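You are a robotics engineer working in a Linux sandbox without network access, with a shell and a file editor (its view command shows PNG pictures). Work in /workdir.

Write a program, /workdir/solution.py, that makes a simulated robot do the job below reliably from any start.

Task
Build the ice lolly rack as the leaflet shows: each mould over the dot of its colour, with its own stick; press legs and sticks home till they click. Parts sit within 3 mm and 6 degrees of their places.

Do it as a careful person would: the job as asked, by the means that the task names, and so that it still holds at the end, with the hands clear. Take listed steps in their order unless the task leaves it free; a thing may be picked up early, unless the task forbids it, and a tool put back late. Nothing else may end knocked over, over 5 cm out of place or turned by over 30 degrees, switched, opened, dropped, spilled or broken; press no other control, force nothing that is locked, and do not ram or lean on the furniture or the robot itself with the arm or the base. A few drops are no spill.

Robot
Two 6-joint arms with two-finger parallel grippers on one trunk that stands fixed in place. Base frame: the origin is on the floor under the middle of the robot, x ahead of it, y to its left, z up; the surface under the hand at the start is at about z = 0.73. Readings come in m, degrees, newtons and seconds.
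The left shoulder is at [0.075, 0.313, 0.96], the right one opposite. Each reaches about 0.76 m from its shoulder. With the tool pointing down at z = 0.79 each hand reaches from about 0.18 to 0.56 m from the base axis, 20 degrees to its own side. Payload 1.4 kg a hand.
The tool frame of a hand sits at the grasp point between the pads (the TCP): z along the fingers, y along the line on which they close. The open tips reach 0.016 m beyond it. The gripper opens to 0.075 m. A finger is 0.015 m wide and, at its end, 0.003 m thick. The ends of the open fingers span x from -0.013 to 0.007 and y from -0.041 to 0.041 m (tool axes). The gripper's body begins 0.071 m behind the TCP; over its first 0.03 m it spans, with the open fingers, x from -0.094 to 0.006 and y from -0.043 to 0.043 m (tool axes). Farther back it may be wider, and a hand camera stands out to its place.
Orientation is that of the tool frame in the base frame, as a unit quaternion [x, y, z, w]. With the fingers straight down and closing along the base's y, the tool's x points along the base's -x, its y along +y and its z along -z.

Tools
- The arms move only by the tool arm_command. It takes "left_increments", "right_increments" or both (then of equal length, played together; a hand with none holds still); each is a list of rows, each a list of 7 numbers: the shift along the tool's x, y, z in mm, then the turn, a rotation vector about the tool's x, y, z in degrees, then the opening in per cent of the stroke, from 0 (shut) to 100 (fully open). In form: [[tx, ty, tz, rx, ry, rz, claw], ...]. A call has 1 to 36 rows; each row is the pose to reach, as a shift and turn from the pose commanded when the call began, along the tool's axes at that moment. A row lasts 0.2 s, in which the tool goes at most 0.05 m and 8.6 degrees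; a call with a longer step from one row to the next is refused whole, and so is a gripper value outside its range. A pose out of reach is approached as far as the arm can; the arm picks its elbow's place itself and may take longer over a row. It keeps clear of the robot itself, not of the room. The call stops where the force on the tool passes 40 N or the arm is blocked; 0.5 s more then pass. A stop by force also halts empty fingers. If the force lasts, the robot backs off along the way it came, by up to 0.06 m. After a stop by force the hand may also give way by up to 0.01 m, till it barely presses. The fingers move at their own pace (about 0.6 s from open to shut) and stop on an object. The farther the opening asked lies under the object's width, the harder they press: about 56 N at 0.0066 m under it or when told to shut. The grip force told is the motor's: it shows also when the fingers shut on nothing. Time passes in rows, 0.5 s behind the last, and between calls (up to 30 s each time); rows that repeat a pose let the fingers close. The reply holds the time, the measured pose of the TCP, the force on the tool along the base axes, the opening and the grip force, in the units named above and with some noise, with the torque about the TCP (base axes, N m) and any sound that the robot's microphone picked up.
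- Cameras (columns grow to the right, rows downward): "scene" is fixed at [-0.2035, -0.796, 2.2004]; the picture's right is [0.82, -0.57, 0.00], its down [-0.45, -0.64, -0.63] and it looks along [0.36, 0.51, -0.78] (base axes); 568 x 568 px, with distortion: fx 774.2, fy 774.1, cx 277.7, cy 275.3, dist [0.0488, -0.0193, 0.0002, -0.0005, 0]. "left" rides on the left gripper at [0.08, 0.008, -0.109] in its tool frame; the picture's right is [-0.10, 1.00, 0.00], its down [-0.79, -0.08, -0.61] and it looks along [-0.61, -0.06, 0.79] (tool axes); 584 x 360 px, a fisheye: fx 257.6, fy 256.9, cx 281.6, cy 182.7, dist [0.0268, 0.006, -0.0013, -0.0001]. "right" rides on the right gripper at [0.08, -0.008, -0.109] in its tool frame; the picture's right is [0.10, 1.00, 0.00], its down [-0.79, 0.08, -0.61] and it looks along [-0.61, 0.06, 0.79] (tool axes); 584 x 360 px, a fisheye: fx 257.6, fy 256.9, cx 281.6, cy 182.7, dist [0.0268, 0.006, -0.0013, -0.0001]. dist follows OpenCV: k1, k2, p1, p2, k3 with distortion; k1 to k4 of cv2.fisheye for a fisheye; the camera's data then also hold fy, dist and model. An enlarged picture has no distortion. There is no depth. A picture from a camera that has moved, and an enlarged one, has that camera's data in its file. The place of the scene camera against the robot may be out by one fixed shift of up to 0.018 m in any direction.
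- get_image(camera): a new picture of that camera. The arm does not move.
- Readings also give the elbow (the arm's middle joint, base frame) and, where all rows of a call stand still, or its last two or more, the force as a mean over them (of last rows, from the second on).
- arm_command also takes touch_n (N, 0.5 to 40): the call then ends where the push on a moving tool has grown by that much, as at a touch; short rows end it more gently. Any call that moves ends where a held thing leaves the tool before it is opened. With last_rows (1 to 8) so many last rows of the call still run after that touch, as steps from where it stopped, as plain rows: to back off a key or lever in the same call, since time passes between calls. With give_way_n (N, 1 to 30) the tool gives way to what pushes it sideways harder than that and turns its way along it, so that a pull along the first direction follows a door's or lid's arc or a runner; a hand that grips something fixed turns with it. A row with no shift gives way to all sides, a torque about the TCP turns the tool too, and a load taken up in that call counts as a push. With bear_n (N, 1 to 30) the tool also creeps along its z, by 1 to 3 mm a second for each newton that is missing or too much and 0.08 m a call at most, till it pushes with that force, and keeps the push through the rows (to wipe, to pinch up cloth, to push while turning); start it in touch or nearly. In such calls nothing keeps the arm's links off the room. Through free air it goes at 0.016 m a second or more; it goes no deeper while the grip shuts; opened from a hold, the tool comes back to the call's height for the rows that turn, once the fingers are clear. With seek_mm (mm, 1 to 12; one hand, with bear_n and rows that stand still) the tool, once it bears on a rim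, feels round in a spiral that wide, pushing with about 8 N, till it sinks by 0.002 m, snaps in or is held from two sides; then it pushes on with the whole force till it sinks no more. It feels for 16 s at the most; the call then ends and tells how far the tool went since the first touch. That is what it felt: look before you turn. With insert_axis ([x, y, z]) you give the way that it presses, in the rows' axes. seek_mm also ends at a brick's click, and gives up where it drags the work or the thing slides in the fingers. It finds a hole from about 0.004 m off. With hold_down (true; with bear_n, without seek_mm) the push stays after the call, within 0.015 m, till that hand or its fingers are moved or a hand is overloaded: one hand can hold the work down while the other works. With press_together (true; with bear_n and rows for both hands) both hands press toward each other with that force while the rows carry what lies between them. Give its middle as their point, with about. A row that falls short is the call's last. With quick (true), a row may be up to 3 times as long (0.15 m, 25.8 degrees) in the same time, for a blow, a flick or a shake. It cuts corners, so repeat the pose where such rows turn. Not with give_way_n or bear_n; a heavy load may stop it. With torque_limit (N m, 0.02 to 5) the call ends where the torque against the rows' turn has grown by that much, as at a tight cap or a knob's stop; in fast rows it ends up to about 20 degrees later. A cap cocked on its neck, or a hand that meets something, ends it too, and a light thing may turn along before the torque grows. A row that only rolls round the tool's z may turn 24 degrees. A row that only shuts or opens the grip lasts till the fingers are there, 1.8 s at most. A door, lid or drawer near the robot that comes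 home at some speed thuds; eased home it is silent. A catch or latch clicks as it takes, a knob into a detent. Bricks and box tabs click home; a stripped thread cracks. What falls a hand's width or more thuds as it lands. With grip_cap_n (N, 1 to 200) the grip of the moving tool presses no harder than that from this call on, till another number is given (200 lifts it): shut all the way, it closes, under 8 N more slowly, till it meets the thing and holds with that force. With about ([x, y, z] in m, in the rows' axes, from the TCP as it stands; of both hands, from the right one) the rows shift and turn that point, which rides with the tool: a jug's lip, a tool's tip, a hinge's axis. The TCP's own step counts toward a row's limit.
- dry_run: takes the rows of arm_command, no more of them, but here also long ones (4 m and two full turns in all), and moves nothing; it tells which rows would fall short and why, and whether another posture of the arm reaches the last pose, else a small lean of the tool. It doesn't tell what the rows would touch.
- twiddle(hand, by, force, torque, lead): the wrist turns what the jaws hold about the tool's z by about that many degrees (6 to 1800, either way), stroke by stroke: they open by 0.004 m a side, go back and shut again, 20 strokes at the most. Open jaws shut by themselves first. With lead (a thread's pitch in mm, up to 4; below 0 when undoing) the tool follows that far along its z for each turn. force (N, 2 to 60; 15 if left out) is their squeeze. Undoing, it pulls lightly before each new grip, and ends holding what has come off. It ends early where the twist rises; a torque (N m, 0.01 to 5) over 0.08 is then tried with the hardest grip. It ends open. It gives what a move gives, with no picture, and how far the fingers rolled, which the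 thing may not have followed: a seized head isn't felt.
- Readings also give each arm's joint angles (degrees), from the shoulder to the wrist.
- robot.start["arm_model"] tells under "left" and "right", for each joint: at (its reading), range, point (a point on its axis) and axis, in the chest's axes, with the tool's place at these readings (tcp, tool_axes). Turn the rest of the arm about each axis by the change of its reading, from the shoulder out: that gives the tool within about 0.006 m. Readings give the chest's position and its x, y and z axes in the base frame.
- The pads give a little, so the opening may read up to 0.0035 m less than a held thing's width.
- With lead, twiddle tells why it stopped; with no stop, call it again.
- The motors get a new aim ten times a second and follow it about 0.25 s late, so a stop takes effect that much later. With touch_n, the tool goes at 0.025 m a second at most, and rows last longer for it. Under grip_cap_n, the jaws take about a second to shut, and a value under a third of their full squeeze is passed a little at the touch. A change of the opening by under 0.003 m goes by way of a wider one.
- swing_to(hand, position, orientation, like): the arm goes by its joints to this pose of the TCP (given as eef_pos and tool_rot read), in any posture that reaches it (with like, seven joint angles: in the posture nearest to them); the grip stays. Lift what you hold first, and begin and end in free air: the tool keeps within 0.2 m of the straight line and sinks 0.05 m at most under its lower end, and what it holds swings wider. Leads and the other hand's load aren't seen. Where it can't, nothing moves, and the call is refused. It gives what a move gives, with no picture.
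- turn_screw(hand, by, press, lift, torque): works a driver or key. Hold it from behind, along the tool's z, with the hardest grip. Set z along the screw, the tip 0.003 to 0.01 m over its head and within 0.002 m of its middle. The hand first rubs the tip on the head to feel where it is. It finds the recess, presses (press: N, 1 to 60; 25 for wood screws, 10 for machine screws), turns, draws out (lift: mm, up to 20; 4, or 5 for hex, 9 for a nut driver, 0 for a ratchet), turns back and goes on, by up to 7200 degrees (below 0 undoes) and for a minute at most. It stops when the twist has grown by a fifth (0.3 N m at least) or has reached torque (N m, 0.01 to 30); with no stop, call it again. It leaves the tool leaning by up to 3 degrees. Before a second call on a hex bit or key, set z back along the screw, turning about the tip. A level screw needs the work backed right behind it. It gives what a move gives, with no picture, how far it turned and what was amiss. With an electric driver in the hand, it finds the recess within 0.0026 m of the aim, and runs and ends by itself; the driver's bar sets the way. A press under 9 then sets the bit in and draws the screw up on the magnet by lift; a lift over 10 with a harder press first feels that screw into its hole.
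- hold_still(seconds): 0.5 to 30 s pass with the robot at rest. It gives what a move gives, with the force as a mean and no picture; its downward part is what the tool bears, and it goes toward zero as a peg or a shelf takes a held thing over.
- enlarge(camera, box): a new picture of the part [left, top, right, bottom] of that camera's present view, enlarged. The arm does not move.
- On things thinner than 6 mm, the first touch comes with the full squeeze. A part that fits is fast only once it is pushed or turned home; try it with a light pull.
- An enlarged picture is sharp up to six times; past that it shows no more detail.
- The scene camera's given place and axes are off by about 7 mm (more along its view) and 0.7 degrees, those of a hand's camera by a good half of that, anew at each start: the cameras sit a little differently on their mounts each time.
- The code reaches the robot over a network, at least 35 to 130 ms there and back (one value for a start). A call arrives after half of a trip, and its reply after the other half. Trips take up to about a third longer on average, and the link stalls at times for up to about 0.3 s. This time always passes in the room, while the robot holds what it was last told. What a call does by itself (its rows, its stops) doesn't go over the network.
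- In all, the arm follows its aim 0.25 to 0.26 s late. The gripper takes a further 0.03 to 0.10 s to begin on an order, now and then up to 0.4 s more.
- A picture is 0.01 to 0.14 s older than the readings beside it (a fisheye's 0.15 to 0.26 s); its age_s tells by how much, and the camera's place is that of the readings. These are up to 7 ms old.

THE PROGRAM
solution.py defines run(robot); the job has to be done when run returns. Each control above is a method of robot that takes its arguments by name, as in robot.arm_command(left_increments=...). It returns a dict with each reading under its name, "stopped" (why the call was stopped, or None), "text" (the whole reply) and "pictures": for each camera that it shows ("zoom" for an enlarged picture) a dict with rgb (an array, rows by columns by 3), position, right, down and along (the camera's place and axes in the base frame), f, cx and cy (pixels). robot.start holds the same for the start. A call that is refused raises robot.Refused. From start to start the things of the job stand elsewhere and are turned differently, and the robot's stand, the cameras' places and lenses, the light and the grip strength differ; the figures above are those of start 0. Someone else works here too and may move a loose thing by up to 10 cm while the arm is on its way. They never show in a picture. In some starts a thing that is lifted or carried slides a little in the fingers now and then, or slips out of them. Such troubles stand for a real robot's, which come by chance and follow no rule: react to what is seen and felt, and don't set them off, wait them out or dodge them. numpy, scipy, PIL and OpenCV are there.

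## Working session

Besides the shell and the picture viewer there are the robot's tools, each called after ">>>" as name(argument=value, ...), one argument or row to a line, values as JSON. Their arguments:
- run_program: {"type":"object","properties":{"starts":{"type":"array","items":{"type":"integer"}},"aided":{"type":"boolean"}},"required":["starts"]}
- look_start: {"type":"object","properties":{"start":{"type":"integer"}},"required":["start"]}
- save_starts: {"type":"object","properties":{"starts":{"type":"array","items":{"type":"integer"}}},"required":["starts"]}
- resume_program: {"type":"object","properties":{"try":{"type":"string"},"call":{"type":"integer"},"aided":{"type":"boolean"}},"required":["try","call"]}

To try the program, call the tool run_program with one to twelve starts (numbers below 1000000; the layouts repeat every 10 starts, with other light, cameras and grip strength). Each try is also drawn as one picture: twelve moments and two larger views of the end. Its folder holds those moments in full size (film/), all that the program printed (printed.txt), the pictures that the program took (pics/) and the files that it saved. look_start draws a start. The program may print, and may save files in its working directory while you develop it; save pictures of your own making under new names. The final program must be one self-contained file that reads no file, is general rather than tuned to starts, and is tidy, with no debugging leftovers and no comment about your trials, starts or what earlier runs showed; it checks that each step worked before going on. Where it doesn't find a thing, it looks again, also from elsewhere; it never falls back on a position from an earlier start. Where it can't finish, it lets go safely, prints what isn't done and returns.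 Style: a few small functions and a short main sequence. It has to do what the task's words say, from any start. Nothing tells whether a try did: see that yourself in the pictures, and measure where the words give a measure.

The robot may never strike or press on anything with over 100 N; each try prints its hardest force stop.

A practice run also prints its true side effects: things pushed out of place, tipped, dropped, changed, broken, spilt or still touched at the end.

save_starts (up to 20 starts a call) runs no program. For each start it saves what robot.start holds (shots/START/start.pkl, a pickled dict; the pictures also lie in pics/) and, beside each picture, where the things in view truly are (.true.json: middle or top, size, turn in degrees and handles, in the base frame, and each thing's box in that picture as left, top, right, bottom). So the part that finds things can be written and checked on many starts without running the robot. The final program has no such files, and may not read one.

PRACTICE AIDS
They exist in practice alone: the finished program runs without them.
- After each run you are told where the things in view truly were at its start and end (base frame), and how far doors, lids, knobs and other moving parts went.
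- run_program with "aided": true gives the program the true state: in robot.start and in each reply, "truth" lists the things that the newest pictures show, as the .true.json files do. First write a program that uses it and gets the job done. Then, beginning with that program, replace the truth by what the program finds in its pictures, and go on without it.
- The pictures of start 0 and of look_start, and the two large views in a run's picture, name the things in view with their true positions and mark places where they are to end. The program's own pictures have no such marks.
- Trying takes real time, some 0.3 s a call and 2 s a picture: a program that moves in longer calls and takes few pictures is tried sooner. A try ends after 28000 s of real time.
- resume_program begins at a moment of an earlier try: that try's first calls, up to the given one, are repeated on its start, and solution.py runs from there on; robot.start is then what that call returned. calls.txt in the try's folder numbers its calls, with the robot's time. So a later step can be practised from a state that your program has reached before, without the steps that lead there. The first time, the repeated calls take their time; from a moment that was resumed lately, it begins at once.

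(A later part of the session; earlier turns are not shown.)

```bash
cd /workdir; ls; wc -l src/*; cat build.sh; ls exp runs | head -100
```

```text
__pycache__
build.sh
dev.py
dev2.py
exp
fake.py
lg.sh
lib.py
mont.py
old
pics
rp.py
runs
shots
solution.py
src
start0
t1.py
t10.py
t11.py
t12.py
t13.py
t14.py
t15.py
t16.py
t17.py
t18.py
t19.py
t2.py
t20.py
t21.py
t22.py
t23.py
t24.py
t25.py
t26.py
t27.py
t28.py
t29.py
t3.py
t30.py
t31.py
t32.py
t33.py
t34.py
t35.py
t36.py
t37.py
t38.py
t39.py
t4.py
t40.py
t41.py
t42.py
t43.py
t44.py
t45.py
t46.py
t47.py
t5.py
t6.py
t7.py
t8.py
t9.py
v
  174 src/a_geom.py
   95 src/b_view.py
  158 src/c_shape.py
   78 src/d_model.py
  159 src/e_fit.py
  277 src/f_arm.py
  117 src/g_room.py
  147 src/h_find.py
  174 src/i_plan.py
   54 src/j_parts.py
  249 src/k_moves.py
  228 src/l_place.py
  112 src/m_main.py
 2022 total
#!/bin/bash
# usage: build.sh files...  -> solution.py
cd /workdir; cat src/[a-y]_*.py > lib.py; cat lib.py "$@" > solution.py; python3 -m py_compile solution.py
exp:
b70.py
devlog.py
e1.py
e10.py
e2.py
e3.py
e4.py
e5.py
e6.py
e7.py
e8.py
e9.py
none.py

runs:
002_start1
003_start1
004_start6
005_start9
006_start10
007_start10
008_start10
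008_start11
009_start10
009_start11
010_start10
010_start11
010_start12
010_start13
010_start14
010_start15
010_start16
010_start17
010_start18
010_start19
011_start10
011_start11
011_start12
011_start13
011_start14
011_start15
011_start16
011_start17
011_start18
011_start19
012_start9
013_start7
014_start7
015_start7
016_start7
017_start7
018_start7
019_start20
019_start22
019_start23
019_start24
019_start25
019_start26
019_start27
019_start29
020_start1
020_start2
020_start3
020_start4
021_start30
021_start31
021_start32
021_start33
021_start34
021_start35
021_start36
021_start37
021_start38
021_start39
```

```bash
cd /workdir; cat src/a_geom* src/b_view* src/c_shape* src/d_model*
```

```text
import contextlib
import copy
import functools
from itertools import chain, islice
from typing import NamedTuple

import cv2
import numpy as np
from scipy import ndimage
from scipy.linalg import block_diag
from scipy.optimize import least_squares, linear_sum_assignment
from scipy.spatial.distance import cdist
from scipy.spatial.transform import Rotation

# ---------------------------------------------------------------- poses

X, Y, Z = np.eye(3)


def length(v):
    return np.linalg.norm(v, axis=-1)


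def unit(v):
    return v / np.maximum(length(v), 1e-12)[..., None]


def pose(shift=(0, 0, 0), turn=(0, 0, 0)):
    """A 4x4 pose from a shift and a rotation (a matrix, or a rotation vector in degrees)."""
    T = np.eye(4)
    turn = np.asarray(turn, float)
    T[:3, :3] = turn if turn.ndim == 2 else cv2.Rodrigues(np.radians(turn))[0]
    T[:3, 3] = shift
    return T


def inv(T):
    return np.linalg.inv(T)


def carry(T, points):
    """The points moved by the pose T, or by each of a stack of poses."""
    points = np.asarray(points, float)
    if T.ndim == 2:
        return points @ T[:3, :3].T + T[:3, 3]
    return points @ np.swapaxes(T[..., :3, :3], -1, -2) + T[..., None, :3, 3]


def turn_of(T):
    """The rotation vector of a pose, in degrees."""
    return Rotation.from_matrix(T[..., :3, :3]).as_rotvec(degrees=True)


def nudge(step):
    """The pose for a step of three shifts in mm and three turns in degrees."""
    return pose(np.asarray(step[:3]) / 1000, step[3:])


def step_of(T):
    return np.concatenate([T[..., :3, 3] * 1000, turn_of(T)], -1)


def shifted(T, by):
    """The pose T shifted along the room's axes."""
    move = np.zeros(np.shape(by)[:-1] + (4, 4))
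    move[..., :3, 3] = by
    return T + move


def gap(A, B):
    """Distance and angle between two poses."""
    D = inv(A) @ B
    return length(D[..., :3, 3]), length(turn_of(D))


def line(A, B, step=0.01, degrees=3):
    """Poses along the straight way from A to B, without A."""
    far, angle = gap(A, B)
    count = int(max(far / step, angle / degrees)) + 1
    return np.array([A @ nudge(step_of(inv(A) @ B) * (k + 1) / count) for k in range(count)])


def spin(axis, degrees):
    """Poses that turn about the x, y or z axis (0, 1, 2)."""
    a = np.radians(np.asarray(degrees, float))
    T = np.broadcast_to(np.eye(4), a.shape + (4, 4)).copy()
    i, j = (axis + 1) % 3, (axis + 2) % 3
    T[..., i, i] = T[..., j, j] = np.cos(a)
    T[..., j, i] = np.sin(a)
    T[..., i, j] = -np.sin(a)
    return T


# ---------------------------------------------------------------- the arms

SIDE = {"left": 1, "right": -1}
SHOULDER = {hand: np.array([0.06, 0.3 * side, 0.96]) for hand, side in SIDE.items()}
JOINT_MIN = np.array([-148, -88, 2, -88, -88, -118.0])
JOINT_MAX = np.array([148, 118, 160, 88, 88, 118.0])
UPPER_ARM, FOREARM, WRIST = 0.264, np.array([0.245, 0, 0.06]), 0.074
WRIST_TO_TCP, TCP_TO_CAMERA = np.array([0.044, 0, 0.1663]), np.array([0.088, 0, -0.121])
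LINK_WEIGHTS = [(0, (0, 0, 0)), (1.4, (0, 0, 0.13)), (1.0, (0.12, 0, 0.05)), (0.45, (0.02, 0, -0.05)),
                (0.35, (0, 0, -0.02)), (0.8, (0.01, 0, 0.08))]
JOINT_AXES = (Z, Y, Y, Y, -X, Z)
JOINT_GIVE = np.degrees(1 / np.array([80, 80, 80, 10, 10, 10]))
POINTING_DOWN = np.diag([-1.0, 1, -1, 1])


def joints_of(hand, reply):
    """The six joint angles, with the same signs for both arms."""
    a, s = reply[hand + "_joint angles"], -SIDE[hand]
    return np.array([s * a[0], a[1], a[3], a[4], s * (a[5] - 90), s * a[6]])


def link_frames(hand, q):
    """The frames of the six joints and of the tool."""
    q = np.asarray(q, float)
    f1 = pose(SHOULDER[hand]) @ spin(2, q[..., 0])
    f2 = f1 @ pose((0.02, 0, 0)) @ spin(1, q[..., 1])
    f3 = f2 @ pose((0, 0, UPPER_ARM)) @ spin(1, q[..., 2] - 90)
    f4 = f3 @ pose(FOREARM) @ spin(1, q[..., 3] - 90)
    f5 = f4 @ pose((0, 0, -WRIST)) @ spin(0, -q[..., 4])
    f6 = f5 @ POINTING_DOWN @ spin(2, q[..., 5])
    return f1, f2, f3, f4, f5, f6, f6 @ pose(WRIST_TO_TCP)


def forward(hand, q):
    return link_frames(hand, q)[-1]


def inverse(hand, T, offsets=np.zeros(6)):
    """The joint angles for tool poses, and the degrees they keep from their ends (under 0: no reach)."""
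    w = T[..., :3, 3] - T[..., :3, :3] @ WRIST_TO_TCP - SHOULDER[hand]
    q1 = np.degrees(np.arctan2(w[..., 1], w[..., 0]))
    M = spin(2, -q1) @ T
    q5 = -np.degrees(np.arcsin(np.clip(M[..., 1, 2], -1, 1)))
    pitch = np.arctan2(-M[..., 0, 2], -M[..., 2, 2])
    N = POINTING_DOWN @ spin(0, q5) @ spin(1, -np.degrees(pitch)) @ M
    q6 = np.degrees(np.arctan2(N[..., 1, 0], N[..., 0, 0]))
    r = np.hypot(w[..., 0], w[..., 1]) - 0.02 + WRIST * np.sin(pitch)
    h = w[..., 2] + WRIST * np.cos(pitch)
    fore = np.linalg.norm(FOREARM)
    c = (r * r + h * h - UPPER_ARM ** 2 - fore ** 2) / (2 * UPPER_ARM * fore)
    bend = np.arccos(np.clip(c, -1, 1))
    q2 = np.degrees(np.arctan2(r, h) - np.arctan2(fore * np.sin(bend), UPPER_ARM + fore * np.cos(bend)))
    q3 = np.degrees(bend + np.arctan2(FOREARM[2], FOREARM[0]))
    q4 = (np.degrees(pitch) - q2 - q3) % 360 - 180
    q = np.stack([q1, q2, q3, q4, q5, q6], -1)
    camera = (spin(1, -q2) @ pose((-0.02, 0, 0)) @ spin(2, -q1) @ shifted(T, -SHOULDER[hand]) @ (*TCP_TO_CAMERA, 1))[..., :3]
    from_upper_arm = length(camera - camera.clip((0, 0, -0.07), (0, 0, UPPER_ARM)))
    spare = np.min([np.minimum(q - offsets - JOINT_MIN, JOINT_MAX - q + offsets).min(-1),
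                    np.degrees(bend) - offsets[2] - 8, (from_upper_arm - 0.07) / 0.003], 0)
    return q, np.where(c < 1, spare, -10 - 100 * (c - 1))


def tool_of(hand, reply):
    return pose(reply[hand + "_eef_pos"], Rotation.from_quat(reply[hand + "_tool_rot"]).as_matrix())


def push_torques(hand, q, point, force):
    """The joint torques with which a point in the tool's frame pushes with a force."""
    frames = link_frames(hand, q)
    at = frames[-1][..., :3, :3] @ point + frames[-1][..., :3, 3]
    return np.stack([(np.cross(at - F[..., :3, 3], force) * (F[..., :3, :3] @ axis)).sum(-1)
                     for F, axis in zip(frames, JOINT_AXES)], -1)


def weight_torques(hand, q):
    """The torque of the arm's own weight on each joint."""
    frames, torques, mass, moment = link_frames(hand, q), [], 0, 0
    for F, axis, (kg, middle) in list(zip(frames, JOINT_AXES, LINK_WEIGHTS))[::-1]:
        mass, moment = mass + kg, moment + kg * (F[..., :3, :3] @ middle + F[..., :3, 3])
        torques.append((np.cross(moment - mass * F[..., :3, 3], -9.81 * Z) * (F[..., :3, :3] @ axis)).sum(-1))
    return np.stack(torques[::-1], -1)


# ---------------------------------------------------------------- pictures

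OCTAGON = spin(2, np.arange(0, 360, 45))[:, :2, 0]


def camera_of(picture):
    u, _, vt = np.linalg.svd(np.array([picture[k] for k in ("right", "down", "along")]).T)
    return pose(picture["position"], u @ vt)


def sample(image, pixels):
    pixels = pixels.astype(np.float32)
    return cv2.remap(image, pixels[..., 0], pixels[..., 1], cv2.INTER_LINEAR, borderMode=cv2.BORDER_REPLICATE)


class View:
    """A picture with its lens, the pose of its camera, and the depth of the robot's own body in it."""

    def __init__(self, picture, T, balls=(), white=230):
        self.rgb, self.T, self.white, self.maps = picture["rgb"], T, white, {}
        self.size = np.array(self.rgb.shape[1::-1])
        self.f = np.array([picture["f"], picture.get("fy", picture["f"])])
        self.centre = np.array([picture["cx"], picture["cy"]])
        self.dist = picture["dist"] if picture.get("model") == "fisheye" else None
        self.smooth = cv2.GaussianBlur(self.rgb.astype(np.float32), (0, 0), 0.8)
        self.depth = self.depth_of(balls)

    def depth_of(self, balls):
        depth, balls = np.full(self.size[::-1], 9, np.float32), carry_balls(inv(self.T), np.reshape(balls, (-1, 4)))
        for ball in balls[np.argsort(-length(balls[:, :3]))]:
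            across = unit(np.cross(ball[:3], (1, 0.01, 0)))
            rim = ball[:3] + (1.3 * ball[3] + 0.002) * OCTAGON @ [across, np.cross(unit(ball[:3]), across)]
            if rim[:, 2].min() > 0.015:
                cv2.fillConvexPoly(depth, np.rint(self.lens(rim)).astype(np.int32), float(length(ball[:3]) - 0.015))
        return depth

    def lens(self, p):
        """Pixels of points given in the camera's frame."""
        if self.dist is None:
            return p[..., :2] / np.maximum(p[..., 2:], 1e-4) * self.f + self.centre
        k, r = self.dist, np.maximum(np.hypot(p[..., 0], p[..., 1]), 1e-9)
        t = np.minimum(np.arctan2(r, p[..., 2]), 1.7)
        s = t * t
        return p[..., :2] * (t * (1 + s * (k[0] + s * (k[1] + s * (k[2] + s * k[3])))) / r)[..., None] * self.f + self.centre

    def pixels(self, points):
        return self.lens(carry(inv(self.T), points))

    def shows(self, points, pixels):
        """Which points lie in the picture and not behind the robot."""
        held = pixels.clip(4, self.size - 5)
        column, row = np.moveaxis(held.astype(int), -1, 0)
        return (held == pixels).all(-1) & (length(points - self.T[:3, 3]) < self.depth[row, column])

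    def without(self, things, but=None):
        """This picture with the things blotted out, but for pixels with a certain look."""
        view, mask = copy.copy(self), np.zeros(self.depth.shape, np.uint8)
        for T, shape in things:
            for solid in shape.solids:
                corners = carry(inv(self.T) @ T, solid.corners)
                corners = corners[corners[:, 2] > 0.2 * length(corners)]
                if len(corners):
                    cv2.fillConvexPoly(mask, cv2.convexHull(np.rint(self.lens(corners)).astype(np.int32)), 1)
        view.depth = np.where(mask & (self.likeness(but) < 0.4 if but else 1), 0, self.depth)
        return view

    def likeness(self, look):
        """How much each pixel looks like that colour or material, from 0 to 1."""
        if look not in self.maps:
            self.maps[look] = likeness(self.smooth / self.white, look).astype(np.float32)
        return self.maps[look]


def ramp(value, low, high):
    return ((value - low) / (high - low)).clip(0, 1)


def likeness(rgb, look):
    if look == "white":
        return rgb.min(2).clip(0, 1)
    hue, saturation, value = cv2.split(cv2.cvtColor(rgb, cv2.COLOR_RGB2HSV))
    if look == "grey":
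        return ramp(saturation, 0.36, 0.08) * ramp(value, 1.4, 0.5) * ramp(value, 0.04, 0.1)
    dull, lowest, highest = COLOURS[look]
    hue = (hue - lowest[0] + 180) % 360 + lowest[0] - 180
    low, high = (np.interp(saturation, (0.3, 0.52, 0.7, 1), bound) for bound in (lowest, highest))
    return ramp(np.minimum(hue - low, high - hue), -2, 1) * ramp(saturation, 0.7 * dull, 1.2 * dull) * ramp(value, 0.03, 0.08)


# The least saturation of each colour, and its lowest and highest hue at the saturations 0.3, 0.52, 0.7 and 1.
COLOURS = {"red": (0.3, (-14, -12, -10, -8), (8, 13, 12, 6)), "orange": (0.28, (14, 16, 15, 9), (24, 24, 32, 29)),
           "yellow": (0.36, (44, 37, 35, 33), (62, 60, 58, 55)), "green": (0.2, (62, 66, 80, 90), (150, 150, 150, 150)),
           "blue": (0.3, (216, 213, 212, 212), (250, 242, 242, 242)), "purple": (0.17, (256, 254, 254, 254), (345, 310, 300, 300))}


# ---------------------------------------------------------------- shapes (sizes in mm, frames in m)

BEVELS = unit(np.array([(x, y, z) for x in (-1, 0, 1) for y in (-1, 0, 1) for z in (-1, 0, 1) if x or y or z], float))


def ring(size, radius, z, at=(0, 0), like=None):
    """Points round a level rectangle with round corners, and their outward directions."""
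    counts = [int(np.clip((s - 2 * radius) / (2.0 if s < 100 else 4.0), 2, 80)) for s in like or size]
    points, outward = [], []
    for k in range(4):
        out, along = np.rint(spin(2, 90 * k)[:3, :2].T)
        reach, half, n = size[k % 2] / 2, size[1 - k % 2] / 2 - radius, counts[1 - k % 2]
        for s in (np.arange(n) + 0.5) / n * 2 - 1:
            points.append(out * reach + along * half * s)
            outward.append(out)
        for a in np.radians([0, 22.5, 45, 67.5, 90]):
            outward.append(out * np.cos(a) + along * np.sin(a))
            points.append(out * (reach - radius) + along * half + outward[-1] * radius)
    return (np.array(points) + (*at, z)) / 1000, np.array(outward)


class Block:
    """A convex solid between two level rectangles with round corners."""

    def __init__(self, z0, z1, size, top=None, radius=0.5, at=(0, 0)):
        self.low, self.out = ring(size, radius, z0, at)
        self.high = ring(top or size, radius, z1, at, like=size)[0]
        self.along = np.cross(Z, self.out)
        self.side = unit(np.cross(self.along, self.high - self.low))
        self.corners = np.vstack([self.low, self.high])
        self.normals = np.unique(np.vstack([self.side, BEVELS]).round(4), axis=0)
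        self.offsets = (self.corners @ self.normals.T).max(0)
        self.box = np.array([(x, y, z) for x in (0, 1) for y in (0, 1) for z in (0, 1)]) \
            * np.ptp(self.corners, axis=0) + self.corners.min(0)

    def distance(self, points):
        return (points @ self.normals.T - self.offsets).max(-1)

    def crossed(self, eye, points, grow=0.0, beyond=1.0):
        """Which of the lines from the eye to the points (or so many times as far) pass through the solid."""
        start = (self.offsets + grow - self.normals @ eye)[:, None]
        rate = self.normals @ (points - eye).T
        t = start / np.where(np.abs(rate) < 1e-12, 1e-12, rate)
        return np.where(rate < 0, t, 0).max(0) < np.minimum(np.where(rate >= 0, t, beyond).min(0), beyond)

    def edges(self, eye):
        """Points on the outline seen from the eye, with the outline's direction and its outward side."""
        facing = ((eye - self.low) * self.side).sum(1) > 0
        found = []
        for rim, up in ((self.high, Z), (self.low, -Z)):
            pick = facing != ((eye - rim[0]) @ up > 0)
            found.append((rim[pick], self.along[pick], self.side[pick] + up))
        count = int((self.high[0, 2] - self.low[0, 2]) / 0.002)
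        share = (np.arange(count) + 0.5)[:, None] / max(1, count)
        for i in np.flatnonzero(facing != np.roll(facing, 1)):
            rise = self.high[i] - self.low[i]
            found.append((self.low[i] + share * rise, share * 0 + unit(rise), share * 0 + self.side[i] + self.side[i - 1]))
        return [np.vstack(column) for column in zip(*found)]

    def skin(self):
        """Points on the solid's sides, with their outward directions."""
        count = int((self.high[0, 2] - self.low[0, 2]) / 0.007) + 2
        return np.linspace(self.low, self.high, count).reshape(-1, 3), np.tile(self.out, (count, 1))


def box(x, y, z):
    return Block(*z, (x[1] - x[0], y[1] - y[0]), at=(np.mean(x), np.mean(y)))


def thinned(points, spacing):
    """The indices of one point in each cell of a grid."""
    return np.unique(np.rint(points / spacing), axis=0, return_index=True)[1]


class Shape:
    """A thing made of solids. If it has rims, those of its top face are what is looked for in pictures from above."""

    def __init__(self, solids, rims=(), holes=()):
        self.solids = solids
        self.corners = np.vstack([s.corners for s in solids])
        self.middle = (self.corners.min(0) + self.corners.max(0)) / 2
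        self.radius = length(self.corners - self.middle).max()
        self.balls = np.insert(self.skin(0.007)[0], 3, 0, axis=1)
        self.rim = [np.vstack(column) for column in zip(*(list(rims) + [(p, -n) for p, n in holes]))]

    def points(self, T, wider=0.0):
        """Points on the skin of the shape at the pose T, or so much farther out."""
        points = self.balls[:, :3]
        return carry(T, points + wider * unit(points - self.middle))

    def distance(self, points):
        return np.min([solid.distance(points) for solid in self.solids], 0)

    def skin(self, spacing):
        points, out = (np.vstack(column) for column in zip(*(solid.skin() for solid in self.solids)))
        keep = thinned(points, spacing)
        return points[keep], out[keep]

    def edges(self, eye):
        if self.rim and eye[2] > self.middle[2]:
            points, out = self.rim
            keep = eye[2] - points[:, 2] > 0.12 * length(eye - points)
            return points[keep], np.cross(Z, out[keep]), out[keep]
        found = []
        for solid in self.solids:
            points, along, out = solid.edges(eye)
            free = np.ones(len(points), bool)
            for other in self.solids:
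                if other is not solid:
                    free &= ~other.crossed(eye, points, 0.0003, 9)
            found.append((points[free], along[free], out[free]))
        return [np.vstack(column) for column in zip(*found)]


def solids_near(things, low, high):
    """The solids of the things, a list of (pose, shape), that reach into a box; each with its own box."""
    for T, shape in things:
        for solid in shape.solids:
            corners = carry(T, solid.box)
            if (corners.min(0) < high).all() and (corners.max(0) > low).all():
                yield inv(T), solid, corners.min(0), corners.max(0)


def clearance(balls, things, others=(), most=0.03):
    """How far each set of balls (x, y, z, radius) keeps from the things and from other balls, up to the most."""
    flat = balls.reshape(-1, 4)
    centre, reach = flat[:, :3], flat[:, 3:] + most
    lows, highs, free = (centre - reach).T.copy(), (centre + reach).T.copy(), np.full(len(flat), most)

    def within(low, high):
        return np.flatnonzero(((highs > low[:, None]) & (lows < high[:, None])).all(0))

    for back, solid, low, high in solids_near(things, lows.min(1), highs.max(1)):
        i = within(low, high)
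        free[i] = np.minimum(free[i], solid.distance(carry(back, centre[i])) - flat[i, 3])
    for k in range(0, len(others), 25):
        group = others[k:k + 25]
        i = within((group[:, :3] - group[:, 3:]).min(0), (group[:, :3] + group[:, 3:]).max(0))
        free[i] = np.minimum(free[i], (cdist(centre[i], group[:, :3]) - group[:, 3]).min(1) - flat[i, 3])
    return free.reshape(balls.shape[:-1]).min(-1)


def hidden(things, eye, points, grow=0.0015):
    """Which points lie behind one of the things."""
    behind = np.zeros(len(points), bool)
    span = np.vstack([points, eye])
    for back, solid, _, _ in solids_near(things, span.min(0), span.max(0)):
        behind |= solid.crossed(carry(back, eye), carry(back, points), grow)
    return behind


def shaded(balls, eye, points):
    """Which points lie behind one of the balls."""
    ways = points - eye
    share = ((balls[:, :3] - eye) @ ways.T / (ways ** 2).sum(1)).clip(0, 1)
    return (length(eye + share[..., None] * ways - balls[:, None, :3]) < balls[:, 3:] + 0.002).any(0)


# ---------------------------------------------------------------- the parts, the furniture and the robot's body

HOLE_Y = [100, 60, 20, -20, -60, -100]
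DOT_X, SLOT_Y = -37.9, 137
BOARD_Z, TABLE_Z = -17, -28

# The room's frame lies in the middle of the rack base's top face, with x across it and the dots on the side of -x.
BASE = Shape([Block(-17, 0, (91.7, 303.6), radius=12.5)],
             rims=[ring((91.7, 303.6), 12.5, 0)],
             holes=[ring((58.4, 242.3), 7.7, 0)] + [ring((37, 9.1), 1, 0, (0, y)) for y in (SLOT_Y, -SLOT_Y)]
             + [ring((9.6, 9.6), 4.8, 0.5, (DOT_X, y)) for y in HOLE_Y])
PLATE = Shape([Block(-6, 0, (56, 298), radius=8.5)],
              rims=[ring((56, 298), 8.5, 0)],
              holes=[ring((40.7, 25.1), 5, 0, (0, y)) for y in HOLE_Y]
              + [ring((21.3, 9.7), 1, 0, (0, y)) for y in (SLOT_Y, -SLOT_Y)])
PAN = Shape([Block(0, 23, (56, 240), radius=7)], rims=[ring((56, 240), 7, 23)])
LEG = Shape([Block(-12, 0, (36, 8), radius=1), Block(0, 70, (56, 8), radius=1), Block(70, 84, (20, 8), radius=1)])
MOULD = Shape([Block(-65, -63, (32, 16), (34, 18), radius=6), Block(-63, 0, (34, 18), (40, 23.6), radius=6.5),
               Block(0, 2.4, (48, 30), radius=7), Block(2.4, 15, (39.8, 23.9), radius=6)])
STICK = Shape([Block(-58, -5.8, (11.9, 2.6), radius=0.8), Block(-5.8, 0, (33, 17), radius=4),
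               Block(0, 2.8, (46, 28), radius=7), Block(2.8, 36.3, (20, 9.6), radius=4),
               Block(36.3, 37.8, (20, 9.6), (18, 7.6), radius=3.5)])


def wooden_rack(x, side):
    posts = [box(x, sorted(side * np.array(y)), (BOARD_Z, 48)) for y in ((164, 170), (421, 427))]
    rails = [box(edge, sorted((side * 164, side * 427)), (39, 48)) for edge in ((x[0], x[0] + 8), (x[1] - 8, x[1]))]
    return posts + rails


GROUND = [(pose(), Shape([box((-230, 900), (-790, 900), (-80, TABLE_Z)), box((-190, 152), (-432, 432), (-40, BOARD_Z))]))]
WOODWORK = [(pose(), Shape(wooden_rack((77, 123), -1) + wooden_rack((74, 126), 1)
                           + [Block(BOARD_Z, -3, (62, 9), at=(-80, y + side)) for y in (255, 335) for side in (9.5, -9.5)]
                           + [Block(BOARD_Z, -3, (12, 28), at=(x, y)) for y in (255, 335) for x in (-105, -55)]
                           + [Block(BOARD_Z, -5, (70, 10), at=(-125, y)) for y in (120, -120)]))]
BASKETS = Shape([Block(TABLE_Z, 31, (360, 226), (386, 250), 14, (12, 602)), box((-150, 190), (510, 700), (31, 50)),
                 box((380, 700), (-350, 350), (TABLE_Z, 70)), box((200, 380), (-210, 210), (TABLE_Z, 30))])
LEAFLET = (pose((0.16, 0, TABLE_Z / 1000), (0, 30, 0)), Shape([box((0, 15), (-212, 212), (0, 315))]))
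PALE_THINGS = [(pose(), BASKETS), LEAFLET]
UNSEEN_PARTS = [(pose(), Shape([box((-200, 350), (-700, 600), (TABLE_Z, 85))]))]
STAND = Shape([box((-200, 160), (-420, 420), (810, 870)), box((-60, 60), (-60, 60), (870, 1700))])


def row_of_balls(a, b, radius):
    count = int(length(np.subtract(a, b)) / (1.5 * radius) + 1.8)
    return np.c_[np.linspace(a, b, count), np.full(count, radius)] / 1000


def finger_balls():
    """The finger on the side of +y, with the grip shut."""
    rows = []
    for z in (14.4, 11.5, 8, 4, -1, -7, -14, -22, -31, -41, -52):
        r = np.interp(z, (-50, -10, 16), (12.5, 4.5, 1.5))
        back = np.interp(z, (-50, -38, -22, 16), (-97, -56, -37, -3))
        rows.append(row_of_balls((7 - r, r, z), (back + r, r, z), r))
    return np.vstack(rows)


FINGER = finger_balls()
PALM = np.vstack([row_of_balls((-3, y, -75), (-89, y, -75), 14) for y in (-33, -11, 11, 33)]
                 + [row_of_balls((-44, 0, -100), (-44, 0, -190), 32), row_of_balls((-84, 0, -97), (-84, 0, -97), 20)])
CAMERA = {hand: np.vstack([row_of_balls((-10, 0, -124), (70, 7 * side, -124), 8), [(*TCP_TO_CAMERA + 0.009 * side * Y, 0.018)]])
          for hand, side in SIDE.items()}
LINK_BALLS = {1: row_of_balls((0, 0, 110), (0, 0, 264), 50), 2: row_of_balls((0, 0, 55), (245, 0, 60), 48),
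              4: row_of_balls((-10, 0, 0), (80, 0, 0), 37)}


def carry_balls(T, balls):
    centres = carry(T, balls[..., :3])
    return np.concatenate([centres, np.broadcast_to(balls[..., 3:], centres.shape[:-1] + (1,))], -1)


def finger_pair(opening):
    """The balls of both fingers for an opening, or for each of several."""
    finger = FINGER + np.asarray(opening)[..., None, None] * (0, 0.5, 0, 0)
    return np.concatenate([finger, finger * (1, -1, 1, 1)], -2)
```

```bash
cd /workdir; cat src/e_fit* src/f_arm*
```

```text
# ---------------------------------------------------------------- fitting shapes to pictures

def outline(view, shape, T, things=()):
    """The shape's edge points in this picture (in the room, in pixels, their normals) and how many more are covered."""
    eye = view.T[:3, 3]
    points, along, out = shape.edges(carry(inv(T), eye))
    points = carry(T, points)
    keep = view.shows(points, view.pixels(points))
    covered = hidden(things, eye, points[keep])
    keep[keep] = ~covered
    points, along, out = points[keep], along[keep] @ T[:3, :3].T, out[keep] @ T[:3, :3].T
    pixels = view.pixels(points)
    normal = unit(view.pixels(points + 1e-4 * along) - pixels)[:, ::-1] * (1, -1)
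    normal *= np.sign(((view.pixels(points + 1e-4 * out) - pixels) * normal).sum(1, keepdims=True))
    return points, pixels, normal, covered.sum()


def nearest_edges(view, look, pixels, normal, reach):
    """How far along each normal the picture has an edge with that look on its inner side, and if it has one."""
    steps = np.arange(-reach - 2, reach + 3)
    line = pixels[:, None] + steps[:, None] * normal[:, None]
    rgb, like = sample(view.smooth, line), sample(view.likeness(look), line)
    slope = np.linalg.norm(rgb[:, 3:-1] - rgb[:, 1:-3], axis=2)
    drop = (like[:, :-4] - like[:, 4:]).clip(0)
    if look == "grey":
        drop += 0.3 * like[:, :-4] * ramp(slope, 5, 20)
    score = np.sqrt(slope) * drop * np.exp(-0.7 * (steps[2:-2] / reach) ** 2)
    peak = (slope[:, 1:-1] >= slope[:, :-2]) & (slope[:, 1:-1] > slope[:, 2:])
    k, i = np.argmax(score[:, 1:-1] * peak, 1) + 1, np.arange(len(pixels))
    before, top, after = slope[i, k - 1], slope[i, k], slope[i, k + 1]
    offset = k - reach + 0.5 * (after - before) / np.maximum(2 * top - before - after, 1e-3)
    return offset, peak[i, k - 1] & (top > 5) & (drop[i, k] > 0.08)


class Match(NamedTuple):
    """A pose, the share of the outline that pictures show there, its covariance in mm and degrees, and the pictures' shifts."""
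    pose: np.ndarray
    score: float
    doubt: np.ndarray = np.eye(6) * 1e4
    shifts: np.ndarray = ()

    def blur(self, points):
        """How unsure the worst of some points in the room is."""
        moves = (carry(self.pose @ SMALL_STEPS @ inv(self.pose), points) - points) / 0.01
        return np.sqrt(np.einsum("ipk,ij,jpk->p", moves, self.doubt, moves).max())


SMALL_STEPS = np.array([nudge(step) for step in 0.01 * np.eye(6)])
CAMERA_DOUBT, OUTLINE_DOUBT = 0.0006, 0.0007


def fit(shape, look, T, views, spread, reach=0.006, things=()):
    """Move the pose T till the shape's outline lies on the edges in the pictures, each of which may shift a little.

    spread is how far it may be off: mm and degrees along and about its own axes, or a covariance.
    """
    scales = np.array([view.f[0] / length(carry(T, shape.middle) - view.T[:3, 3]) for view in views])
    prior = block_diag(inv(np.diag(np.square(spread, dtype=float)) if np.ndim(spread) == 1 else spread),
                       np.diag(np.repeat(CAMERA_DOUBT * scales, 2) ** -2))
    start, shifts = T, np.zeros((len(views), 2))
    for width in (reach, reach, reach / 2, reach / 2, reach / 4, reach / 4, 0, 0):
        rows, seen, met = [], 0, 0
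        for view, scale, shift, which in zip(views, scales, shifts, np.eye(len(views))):
            points, pixels, normal, covered = outline(view, shape, T, things)
            seen += len(points) + (0.02 if shape.rim else 0.2) * covered
            if len(points) < 10:
                continue
            span = int(np.clip(max(width, 2 * OUTLINE_DOUBT) * scale, 3, 60))
            offset, found = nearest_edges(view, look, pixels + shift, normal, span)
            slope = ((view.pixels(carry(T @ SMALL_STEPS @ inv(T), points)) - pixels) * normal).sum(2).T / 0.01
            noise = np.full(len(offset), max(span / 4, 0.6))
            rows.append(np.c_[slope, np.kron(which, normal), offset, noise][found])
            met += (found & (np.abs(offset) < max(1.0, OUTLINE_DOUBT * scale))).sum()
        if sum(map(len, rows)) < 10:
            return Match(start, 0.0)
        J, miss, noise = np.split(np.vstack(rows), [-2, -1], axis=1)
        drift, step = np.r_[step_of(inv(start) @ T), shifts.ravel()], np.zeros(len(prior))
        for _ in range(5):
            weight = 0.15 / (noise ** 2 + (miss - J @ step[:, None]) ** 2)
            doubt = inv(J.T @ (J * weight) + prior)
            step = doubt @ ((J * weight * miss).sum(0) - prior @ drift)
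        T, shifts = T @ nudge(step[:6]), shifts + step[6:].reshape(-1, 2)
    return Match(T, met / seen, doubt[:6, :6], shifts)


def evidence(look, views, grid):
    """How much each point of a grid has that look, on average over the pictures that show it."""
    flat = grid.reshape(grid.shape[0], -1, 3)
    total, count = 0, 0.2
    for view in views:
        pixels = view.pixels(flat)
        shown = view.shows(flat, pixels)
        total, count = total + shown * sample(view.likeness(look), pixels), count + shown
    return (total / count).reshape(grid.shape[:3])


def lattice(low, high, cell):
    return np.stack(np.meshgrid(*(np.arange(a, b + cell / 2, cell) for a, b in zip(low, high)), indexing="ij"), -1)


def hot_spots(look, views, low, high, count):
    """The places in a box round which most has that look."""
    grid = lattice(low, high, 0.008)
    volume = evidence(look, views, grid) ** 3
    heat = ndimage.gaussian_filter(volume, 1) - ndimage.gaussian_filter(volume, (4, 4, 1))
    peaks = (heat == ndimage.maximum_filter(heat, 9)) & (heat > 0.003)
    if len(grid) > 20:
        peaks[[0, -1]] = False
    return grid[peaks][np.argsort(-heat[peaks])[:count]]


def guesses(shape, look, views, turns, low, high, count, things=(), cell=0.005):
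    """The poses, with the shape's middle in a box and one of the turns, that suit the pictures best."""
    if shape.rim:
        points, out = (column[thinned(shape.rim[0], 0.014)] for column in shape.rim)
    else:
        points, out = shape.skin(shape.radius / 5)
    halo = points + 0.006 * out
    probes = np.vstack([points - 0.003 * out, halo if shape.rim else halo[shape.distance(halo) > 0.004]])
    weights = np.where(np.arange(len(probes)) < len(points), 1 / len(points), -0.7 / (len(probes) - len(points)))
    turns = turns @ pose(-shape.middle)
    offsets = np.rint(carry(turns, probes) / cell).astype(int)
    before, after = offsets.min((0, 1)).clip(None, 0), offsets.max((0, 1)).clip(0)
    spots = lattice((0, 0, 0), np.rint(np.subtract(high, low) / cell), 1).reshape(-1, 3).astype(int)
    volume = evidence(look, views, lattice(before, spots[-1] + after, 1) * cell + low).astype(np.float32)
    stride = np.array(volume.strides) // volume.itemsize
    volume, index = volume.ravel(), (spots - before) @ stride
    keep = np.argsort(-ndimage.uniform_filter(volume[index].reshape(spots[-1] + 1), 3).ravel())
    keep = keep if shape.rim else keep[:int(4e7 / offsets[..., 0].size)]
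    spots, index = spots[keep], index[keep]
    scores = np.array([weights.astype(np.float32) @ volume[index + steps[:, None]] for steps in offsets @ stride])
    best = np.unravel_index(np.argsort(-scores.ravel())[:4000], scores.shape)
    poses, found = shifted(turns[best[0]], spots[best[1]] * cell + low), []
    if things:
        hover = clearance(carry_balls(poses, shape.balls), things, most=0.01)
        poses = poses[(hover > -0.0085) & (hover < 0.008)]
    while len(poses) and len(found) < count:
        found.append(poses[0])
        marks = carry(poses, shape.solids[0].box)
        apart = [length(marks[:, order] - marks[0]).max(1) for order in (range(8), (6, 7, 4, 5, 2, 3, 0, 1))]
        poses = poses[np.minimum(*apart) > 0.018]
    return found


def best_fit(shape, look, starts, views, spread, things=(), reaches=(0.008,), enough=0.9):
    """The best of the fits from several first guesses."""
    best = Match(None, -1.0)
    for T in starts:
        for reach in reaches:
            best = better(best, fit(shape, look, T, views, spread, reach, things))
            if best.score > enough:
                return best
    return best


def better(first, second):
    return second if second.score > first.score else first


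# ---------------------------------------------------------------- one arm, placed in the room by its own camera

class Trouble(Exception):
    """A step that did not work."""


class NoWay(Trouble):
    """A move that can't be planned."""


STROKE, PLAY, MOST_LAG = 0.075, 0.1, 0.09
# An arm's errors: six joint offsets, six joints' give under weight, the shoulder's pose and the camera's pose.
USUAL_ERRORS = np.r_[[0] * 6, 0, 0.045, 0.025, 0.35, 0.7, 0.7, 0, 0, 0, 0, -1, 0, [0] * 6]
ERROR_SPREAD = np.r_[1, 1, 1, 3, 3, 3, 0.01, 0.01, 0.01, 0.08, 0.12, 0.3, 30, 30, 10, 0.7, 0.7, 5, [4] * 3, [0.4] * 3]


class Arm:
    def __init__(self, room, hand):
        self.room, self.hand = room, hand
        self.errors, self.sightings, self.white = USUAL_ERRORS, [], np.full(3, 230, np.float32)
        self.opening, self.load, self.in_hand = STROKE, None, None
        start = room.robot.start
        self.aim, self.swivel = tool_of(hand, start), joints_of(hand, start)[0]
        self.mount = inv(self.aim) @ camera_of(start["pictures"][hand])
        self.fisheye = View(start["pictures"][hand], pose())

    # ---- where the arm is

    @property
    def read(self):
        """The joint angles as the motors tell them."""
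        reply = self.room.reply
        return (joints_of(self.hand, reply) + inverse(self.hand, tool_of(self.hand, reply))[0]) / 2

    @property
    def geared(self):
        """The angles read, but for the first joint, which trails its motor by the play of its gear."""
        return np.r_[self.swivel, self.read[1:]]

    def slack(self, q, errors):
        """What the joints' errors, their give and their play add to the angles."""
        torques = weight_torques(self.hand, q)
        return errors[:6] + errors[6:12] * torques + PLAY * np.tanh(torques / 0.05) * (0, 0, 0, 1, 1, 0)

    def footing(self, errors):
        """The robot's frame in the room, as this arm's shoulder has it."""
        shoulder = pose(SHOULDER[self.hand])
        return self.room.robot_pose @ shoulder @ nudge(errors[12:18]) @ inv(shoulder)

    def camera_at(self, read, errors):
        return self.footing(errors) @ forward(self.hand, read + self.slack(read, errors)) @ self.mount @ nudge(errors[18:])

    @property
    def q(self):
        """The true joint angles, with what the gears give under the arm's weight and its push."""
        read = self.read
        return self.geared + self.slack(read, self.errors) - self.errors[6:12] * (inverse(self.hand, self.aim)[0] - read) / JOINT_GIVE

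    @property
    def tool(self):
        return self.tool_at(self.q)

    @property
    def width(self):
        return self.room.reply[self.hand + "_opening"]

    def tool_at(self, q):
        return self.footing(self.errors) @ forward(self.hand, q)

    def solve(self, T):
        """The joint angles for tool poses in the room, and how many degrees they have to spare."""
        return inverse(self.hand, inv(self.footing(self.errors)) @ T, self.errors[:6])

    def calibrate(self):
        """Fit the arm's errors to all the camera poses from which it has seen the base."""
        read, seen, weight = (np.array(column) for column in zip(*self.sightings))

        def misses(x):
            off = step_of(self.camera_at(read, USUAL_ERRORS + x * ERROR_SPREAD) @ inv(seen))
            return np.r_[(weight @ off[..., None]).ravel(), x]

        x = least_squares(misses, (self.errors - USUAL_ERRORS) / ERROR_SPREAD, loss="soft_l1", f_scale=3).x
        self.errors = USUAL_ERRORS + x * ERROR_SPREAD

    def balls(self, q=None, opening=None):
        """The arm's body as balls, for one posture or several."""
        q = self.q if q is None else q
        frames = self.footing(self.errors) @ np.array(link_frames(self.hand, q))
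        fingers = finger_pair(self.width if opening is None else opening)
        return np.concatenate([carry_balls(frames[-1], fingers), carry_balls(frames[-1], np.vstack([PALM, CAMERA[self.hand]]))]
                              + [carry_balls(frames[k], balls) for k, balls in LINK_BALLS.items()], -2)

    @property
    def other(self):
        return next(arm for arm in self.room.arms if arm is not self)

    @property
    def stand(self):
        return [(self.footing(self.errors), STAND)]

    def room_for(self, q, most=0.03):
        """How far the arm and what it holds keep from everything else in these postures."""
        balls = self.balls(q, max(self.opening, self.width))
        if self.load:
            balls = np.concatenate([balls, carry_balls(self.tool_at(q) @ self.in_hand, self.load.shape.balls)], -2)
        return clearance(balls, self.room.things(self.load) + self.stand, self.other.balls(), most)

    # ---- moves

    def command(self, aims):
        """Send the motors through poses of the tool that lie a row apart."""
        claw = 100 * np.clip(self.opening / STROKE, 0, 1)
        for k in range(0, len(aims), 18):
            rows = [[round(float(value), 3) for value in (*row, claw)] for row in step_of(inv(self.aim) @ aims[k:k + 18])]
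            reply = self.room.call("arm_command", **{self.hand + "_increments": rows})
            self.aim = self.aim @ nudge(rows[-1][:6])
            way, end = inverse(self.hand, aims[k:k + 18])[0][:, 0], self.read[0]
            for angle in (*way[np.abs(way - end) > 0.5], end):
                self.swivel = np.clip(self.swivel, angle - PLAY, angle + PLAY)
            if reply["stopped"] or "out of reach" in reply["text"]:
                note("STOPPED", self.hand, reply["stopped"], self.width)
                self.take_aim()
                if self.load and self.opening == 0 and (self.width < 0.001 or "left the tool" in reply["text"]):
                    self.lose()
                raise Trouble(f"the {self.hand} arm was stopped: {reply['stopped']}") if reply["stopped"] else NoWay(
                    f"the {self.hand} arm falls short")

    def take_aim(self):
        """Count the next moves from where the arm is, so that it keeps the lag that it has."""
        self.aim = tool_of(self.hand, self.room.reply)

    def lose(self):
        """Note that the load has fallen, and look for it under the hand next."""
        part, self.load = self.load, None
        T = self.tool @ self.in_hand
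        part.pose, part.score = shifted(T, -carry(T, part.shape.middle) * Z), 0.0
        raise Trouble(f"the {part.name} has left the hand")

    def follow(self, postures):
        """Go through postures that lie a row apart."""
        aims = forward(self.hand, postures - self.slack(postures - self.slack(postures, self.errors), self.errors))
        self.command(np.vstack([line(a, b, 0.045, 8.4) for a, b in zip([self.aim, *aims], [*aims, aims[-1]])]))

    def trace(self, poses, step=0.01):
        """Move the tool straight from pose to pose."""
        corners = [self.tool, *poses]
        self.follow(self.solve(np.vstack([line(a, b, step) for a, b in zip(corners, corners[1:])]))[0])

    def settle(self, T, within):
        """Make up for the joints' friction, so that the tool gets to a pose. Tells if nothing is in its way."""
        for most in (0.011, 0.007, 0.005, 0.005):
            if gap(self.tool, T)[0] > most:
                return False
            self.take_aim()
            if gap(self.tool, T)[0] < within:
                break
            self.trace([T])
        return True

    def thread(self, poses):
        """Move the tool from pose to pose, the more exactly the less room it has. Tells if nothing was in its way."""
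        for T in poses:
            self.trace([T], 0.008)
            if not self.settle(T, max(0.5 * self.room_for(self.solve(T[None])[0])[0], 0.0012)):
                return False
        return True

    def push(self, T, point, force, rows):
        """Aim so far beyond the pose T that, held up there, a point of the tool's frame pushes with a force."""
        q, aim = self.solve(T)[0], inverse(self.hand, self.aim)[0]
        beyond = (JOINT_GIVE + self.errors[6:12]) * push_torques(self.hand, q, point, force @ self.footing(self.errors)[:3, :3])
        beyond /= max(gap(self.tool_at(q + beyond), T)[0] / MOST_LAG, 1)
        self.follow(np.linspace(aim + self.slack(aim, self.errors), q + beyond, rows + 1)[1:])

    def set_opening(self, opening):
        self.opening = min(opening, STROKE)
        self.command(np.array([self.aim] * 3))

    def sweep(self, a, b):
        """Postures, a row apart, along the straight way of the joints."""
        way = np.linspace(a, b, int(np.abs(b - a).max()) + 2)
        far, angle = gap(*(forward(self.hand, part) for part in (way[:-1], way[1:])))
        rows = np.r_[0, np.cumsum(np.maximum(far / 0.028, angle / 7).clip(0.1))]
        share = np.interp(np.linspace(0, rows[-1], int(rows[-1]) + 2), rows, np.linspace(0, 1, len(way)))
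        return a + share[1:, None] * (b - a)

    def route(self, goal, margin):
        """Postures that lead to the goal without touching anything, by two turning points at the most."""
        start = self.q
        ends = np.array([start, goal])
        end_room, end_place = self.room_for(ends, margin), self.tool_at(ends)[:, :3, 3]
        end_spare = self.solve(self.tool_at(ends))[1].min()

        def clear(a, b):
            way = np.linspace(a, b, 2 * len(self.sweep(a, b)) + 1)
            poses = self.tool_at(way)
            least = np.minimum((end_room - 0.003 + 0.15 * cdist(poses[:, :3, 3], end_place)).min(1), margin)
            return all(self.solve(poses)[1] > min(end_spare - 0.5, 2)) and all(self.room_for(way, margin) >= least)

        if clear(start, goal):
            return [goal]
        random = self.room.random
        points = np.linspace(start, goal, 600) + random.normal(size=(600, 6)) * random.uniform(5, 45, (600, 1))
        points = points[self.solve(self.tool_at(points))[1] > 5]
        points = points[(self.room_for(points, margin) >= margin) & (points > JOINT_MIN + 8).all(1)
                        & (points < JOINT_MAX - 8).all(1) & (points[:, 2] > 30)]
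        firsts, lasts = [], []
        for point in points[np.argsort(cdist(points, ends).sum(1))][:120]:
            first, last = clear(start, point), clear(point, goal)
            if first and last:
                return [point, goal]
            firsts, lasts = firsts + [point] * first, lasts + [point] * last
        for first, last in sorted(((a, b) for a in firsts for b in lasts), key=lambda ab: length(ab[0] - ab[1]))[:80]:
            if clear(first, last):
                return [first, last, goal]
        raise NoWay(f"the {self.hand} arm finds no free way")

    def travel(self, goal, margin=0.02):
        """Go through free air to a posture, and back again over a stretch on which something holds the arm."""
        corners = [self.q] + self.route(goal, margin)
        way = np.vstack([corners[0]] + [self.sweep(a, b) for a, b in zip(corners, corners[1:])])
        for k in range(0, len(way) - 1, 17):
            stretch = way[k:k + 18]
            self.follow(stretch[1:])
            if gap(self.tool, self.tool_at(stretch[-1]))[0] > 0.018:
                self.follow(stretch[::-1])
                self.take_aim()
                raise Trouble(f"something holds the {self.hand} arm back")
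        self.take_aim()

    def park(self):
        goal = np.array([55 * SIDE[self.hand], -20, 100, 80, 0, 0.0])
        if np.abs(self.q - goal).max() > 10:
            self.travel(goal)

    # ---- looking

    def look(self, points=None):
        """A picture by the hand's camera: all of it, or enlarged round some points."""
        self.room.call("hold_still", seconds=0.5)
        if points is None:
            picture = self.room.call("get_image", camera=self.hand)["pictures"][self.hand]
        else:
            pixels, size = self.fisheye.lens(carry(inv(self.camera_at(self.geared, self.errors)), points)), self.fisheye.size
            low, high = pixels.min(0).clip(0, size - 60), pixels.max(0)
            frame = [int(value) for value in (*low, *high.clip(low + 60, size))]
            picture = self.room.call("enlarge", camera=self.hand, box=frame)["pictures"]["zoom"]
        return self.view_of(picture)

    def sees(self, points):
        """Whether most of the points lie in the camera's field."""
        pixels = self.fisheye.lens(carry(inv(self.camera_at(self.geared, self.errors)), points))
        return ((pixels > 0) & (pixels < self.fisheye.size)).all(1).mean() > 0.6

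    def view_of(self, picture):
        return View(picture, self.camera_at(self.geared, self.errors), np.vstack([self.balls(), self.other.balls()]), self.white)

    def lookouts(self, middle, distances, margin, steepness, stray=0.0):
        """Free postures with the camera aimed at a point past the fingers, and the camera's places.

        stray is how far to the sides of the picture the point may be.
        """
        random, turns = self.room.random, np.tile(ANY_TURNS, (3, 1, 1))
        sight = unit(CLEAR_SIGHT + stray * random.uniform(-1, 1, (len(turns), 3)) * (0.3, 1, 0))
        sight = (turns[:, :3, :3] @ sight[..., None])[..., 0]
        turns, sight = (column[sight[:, 2] < -steepness] for column in (turns, sight))
        eyes = middle - sight * random.uniform(*distances, (len(turns), 1))
        q, spare = self.solve(shifted(turns, eyes - turns[:, :3, :3] @ self.mount[:3, 3]))
        keep = random.permutation(np.flatnonzero(spare > 6))[:600]
        keep = keep[self.room_for(q[keep], margin) >= margin] if len(keep) else keep
        return q[keep], eyes[keep]


ANY_TURNS = np.array([pose(turn=R) for R in Rotation.random(9000, 1).as_matrix()])
CLEAR_SIGHT = unit(np.array([-0.28, 0, 1]))
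```

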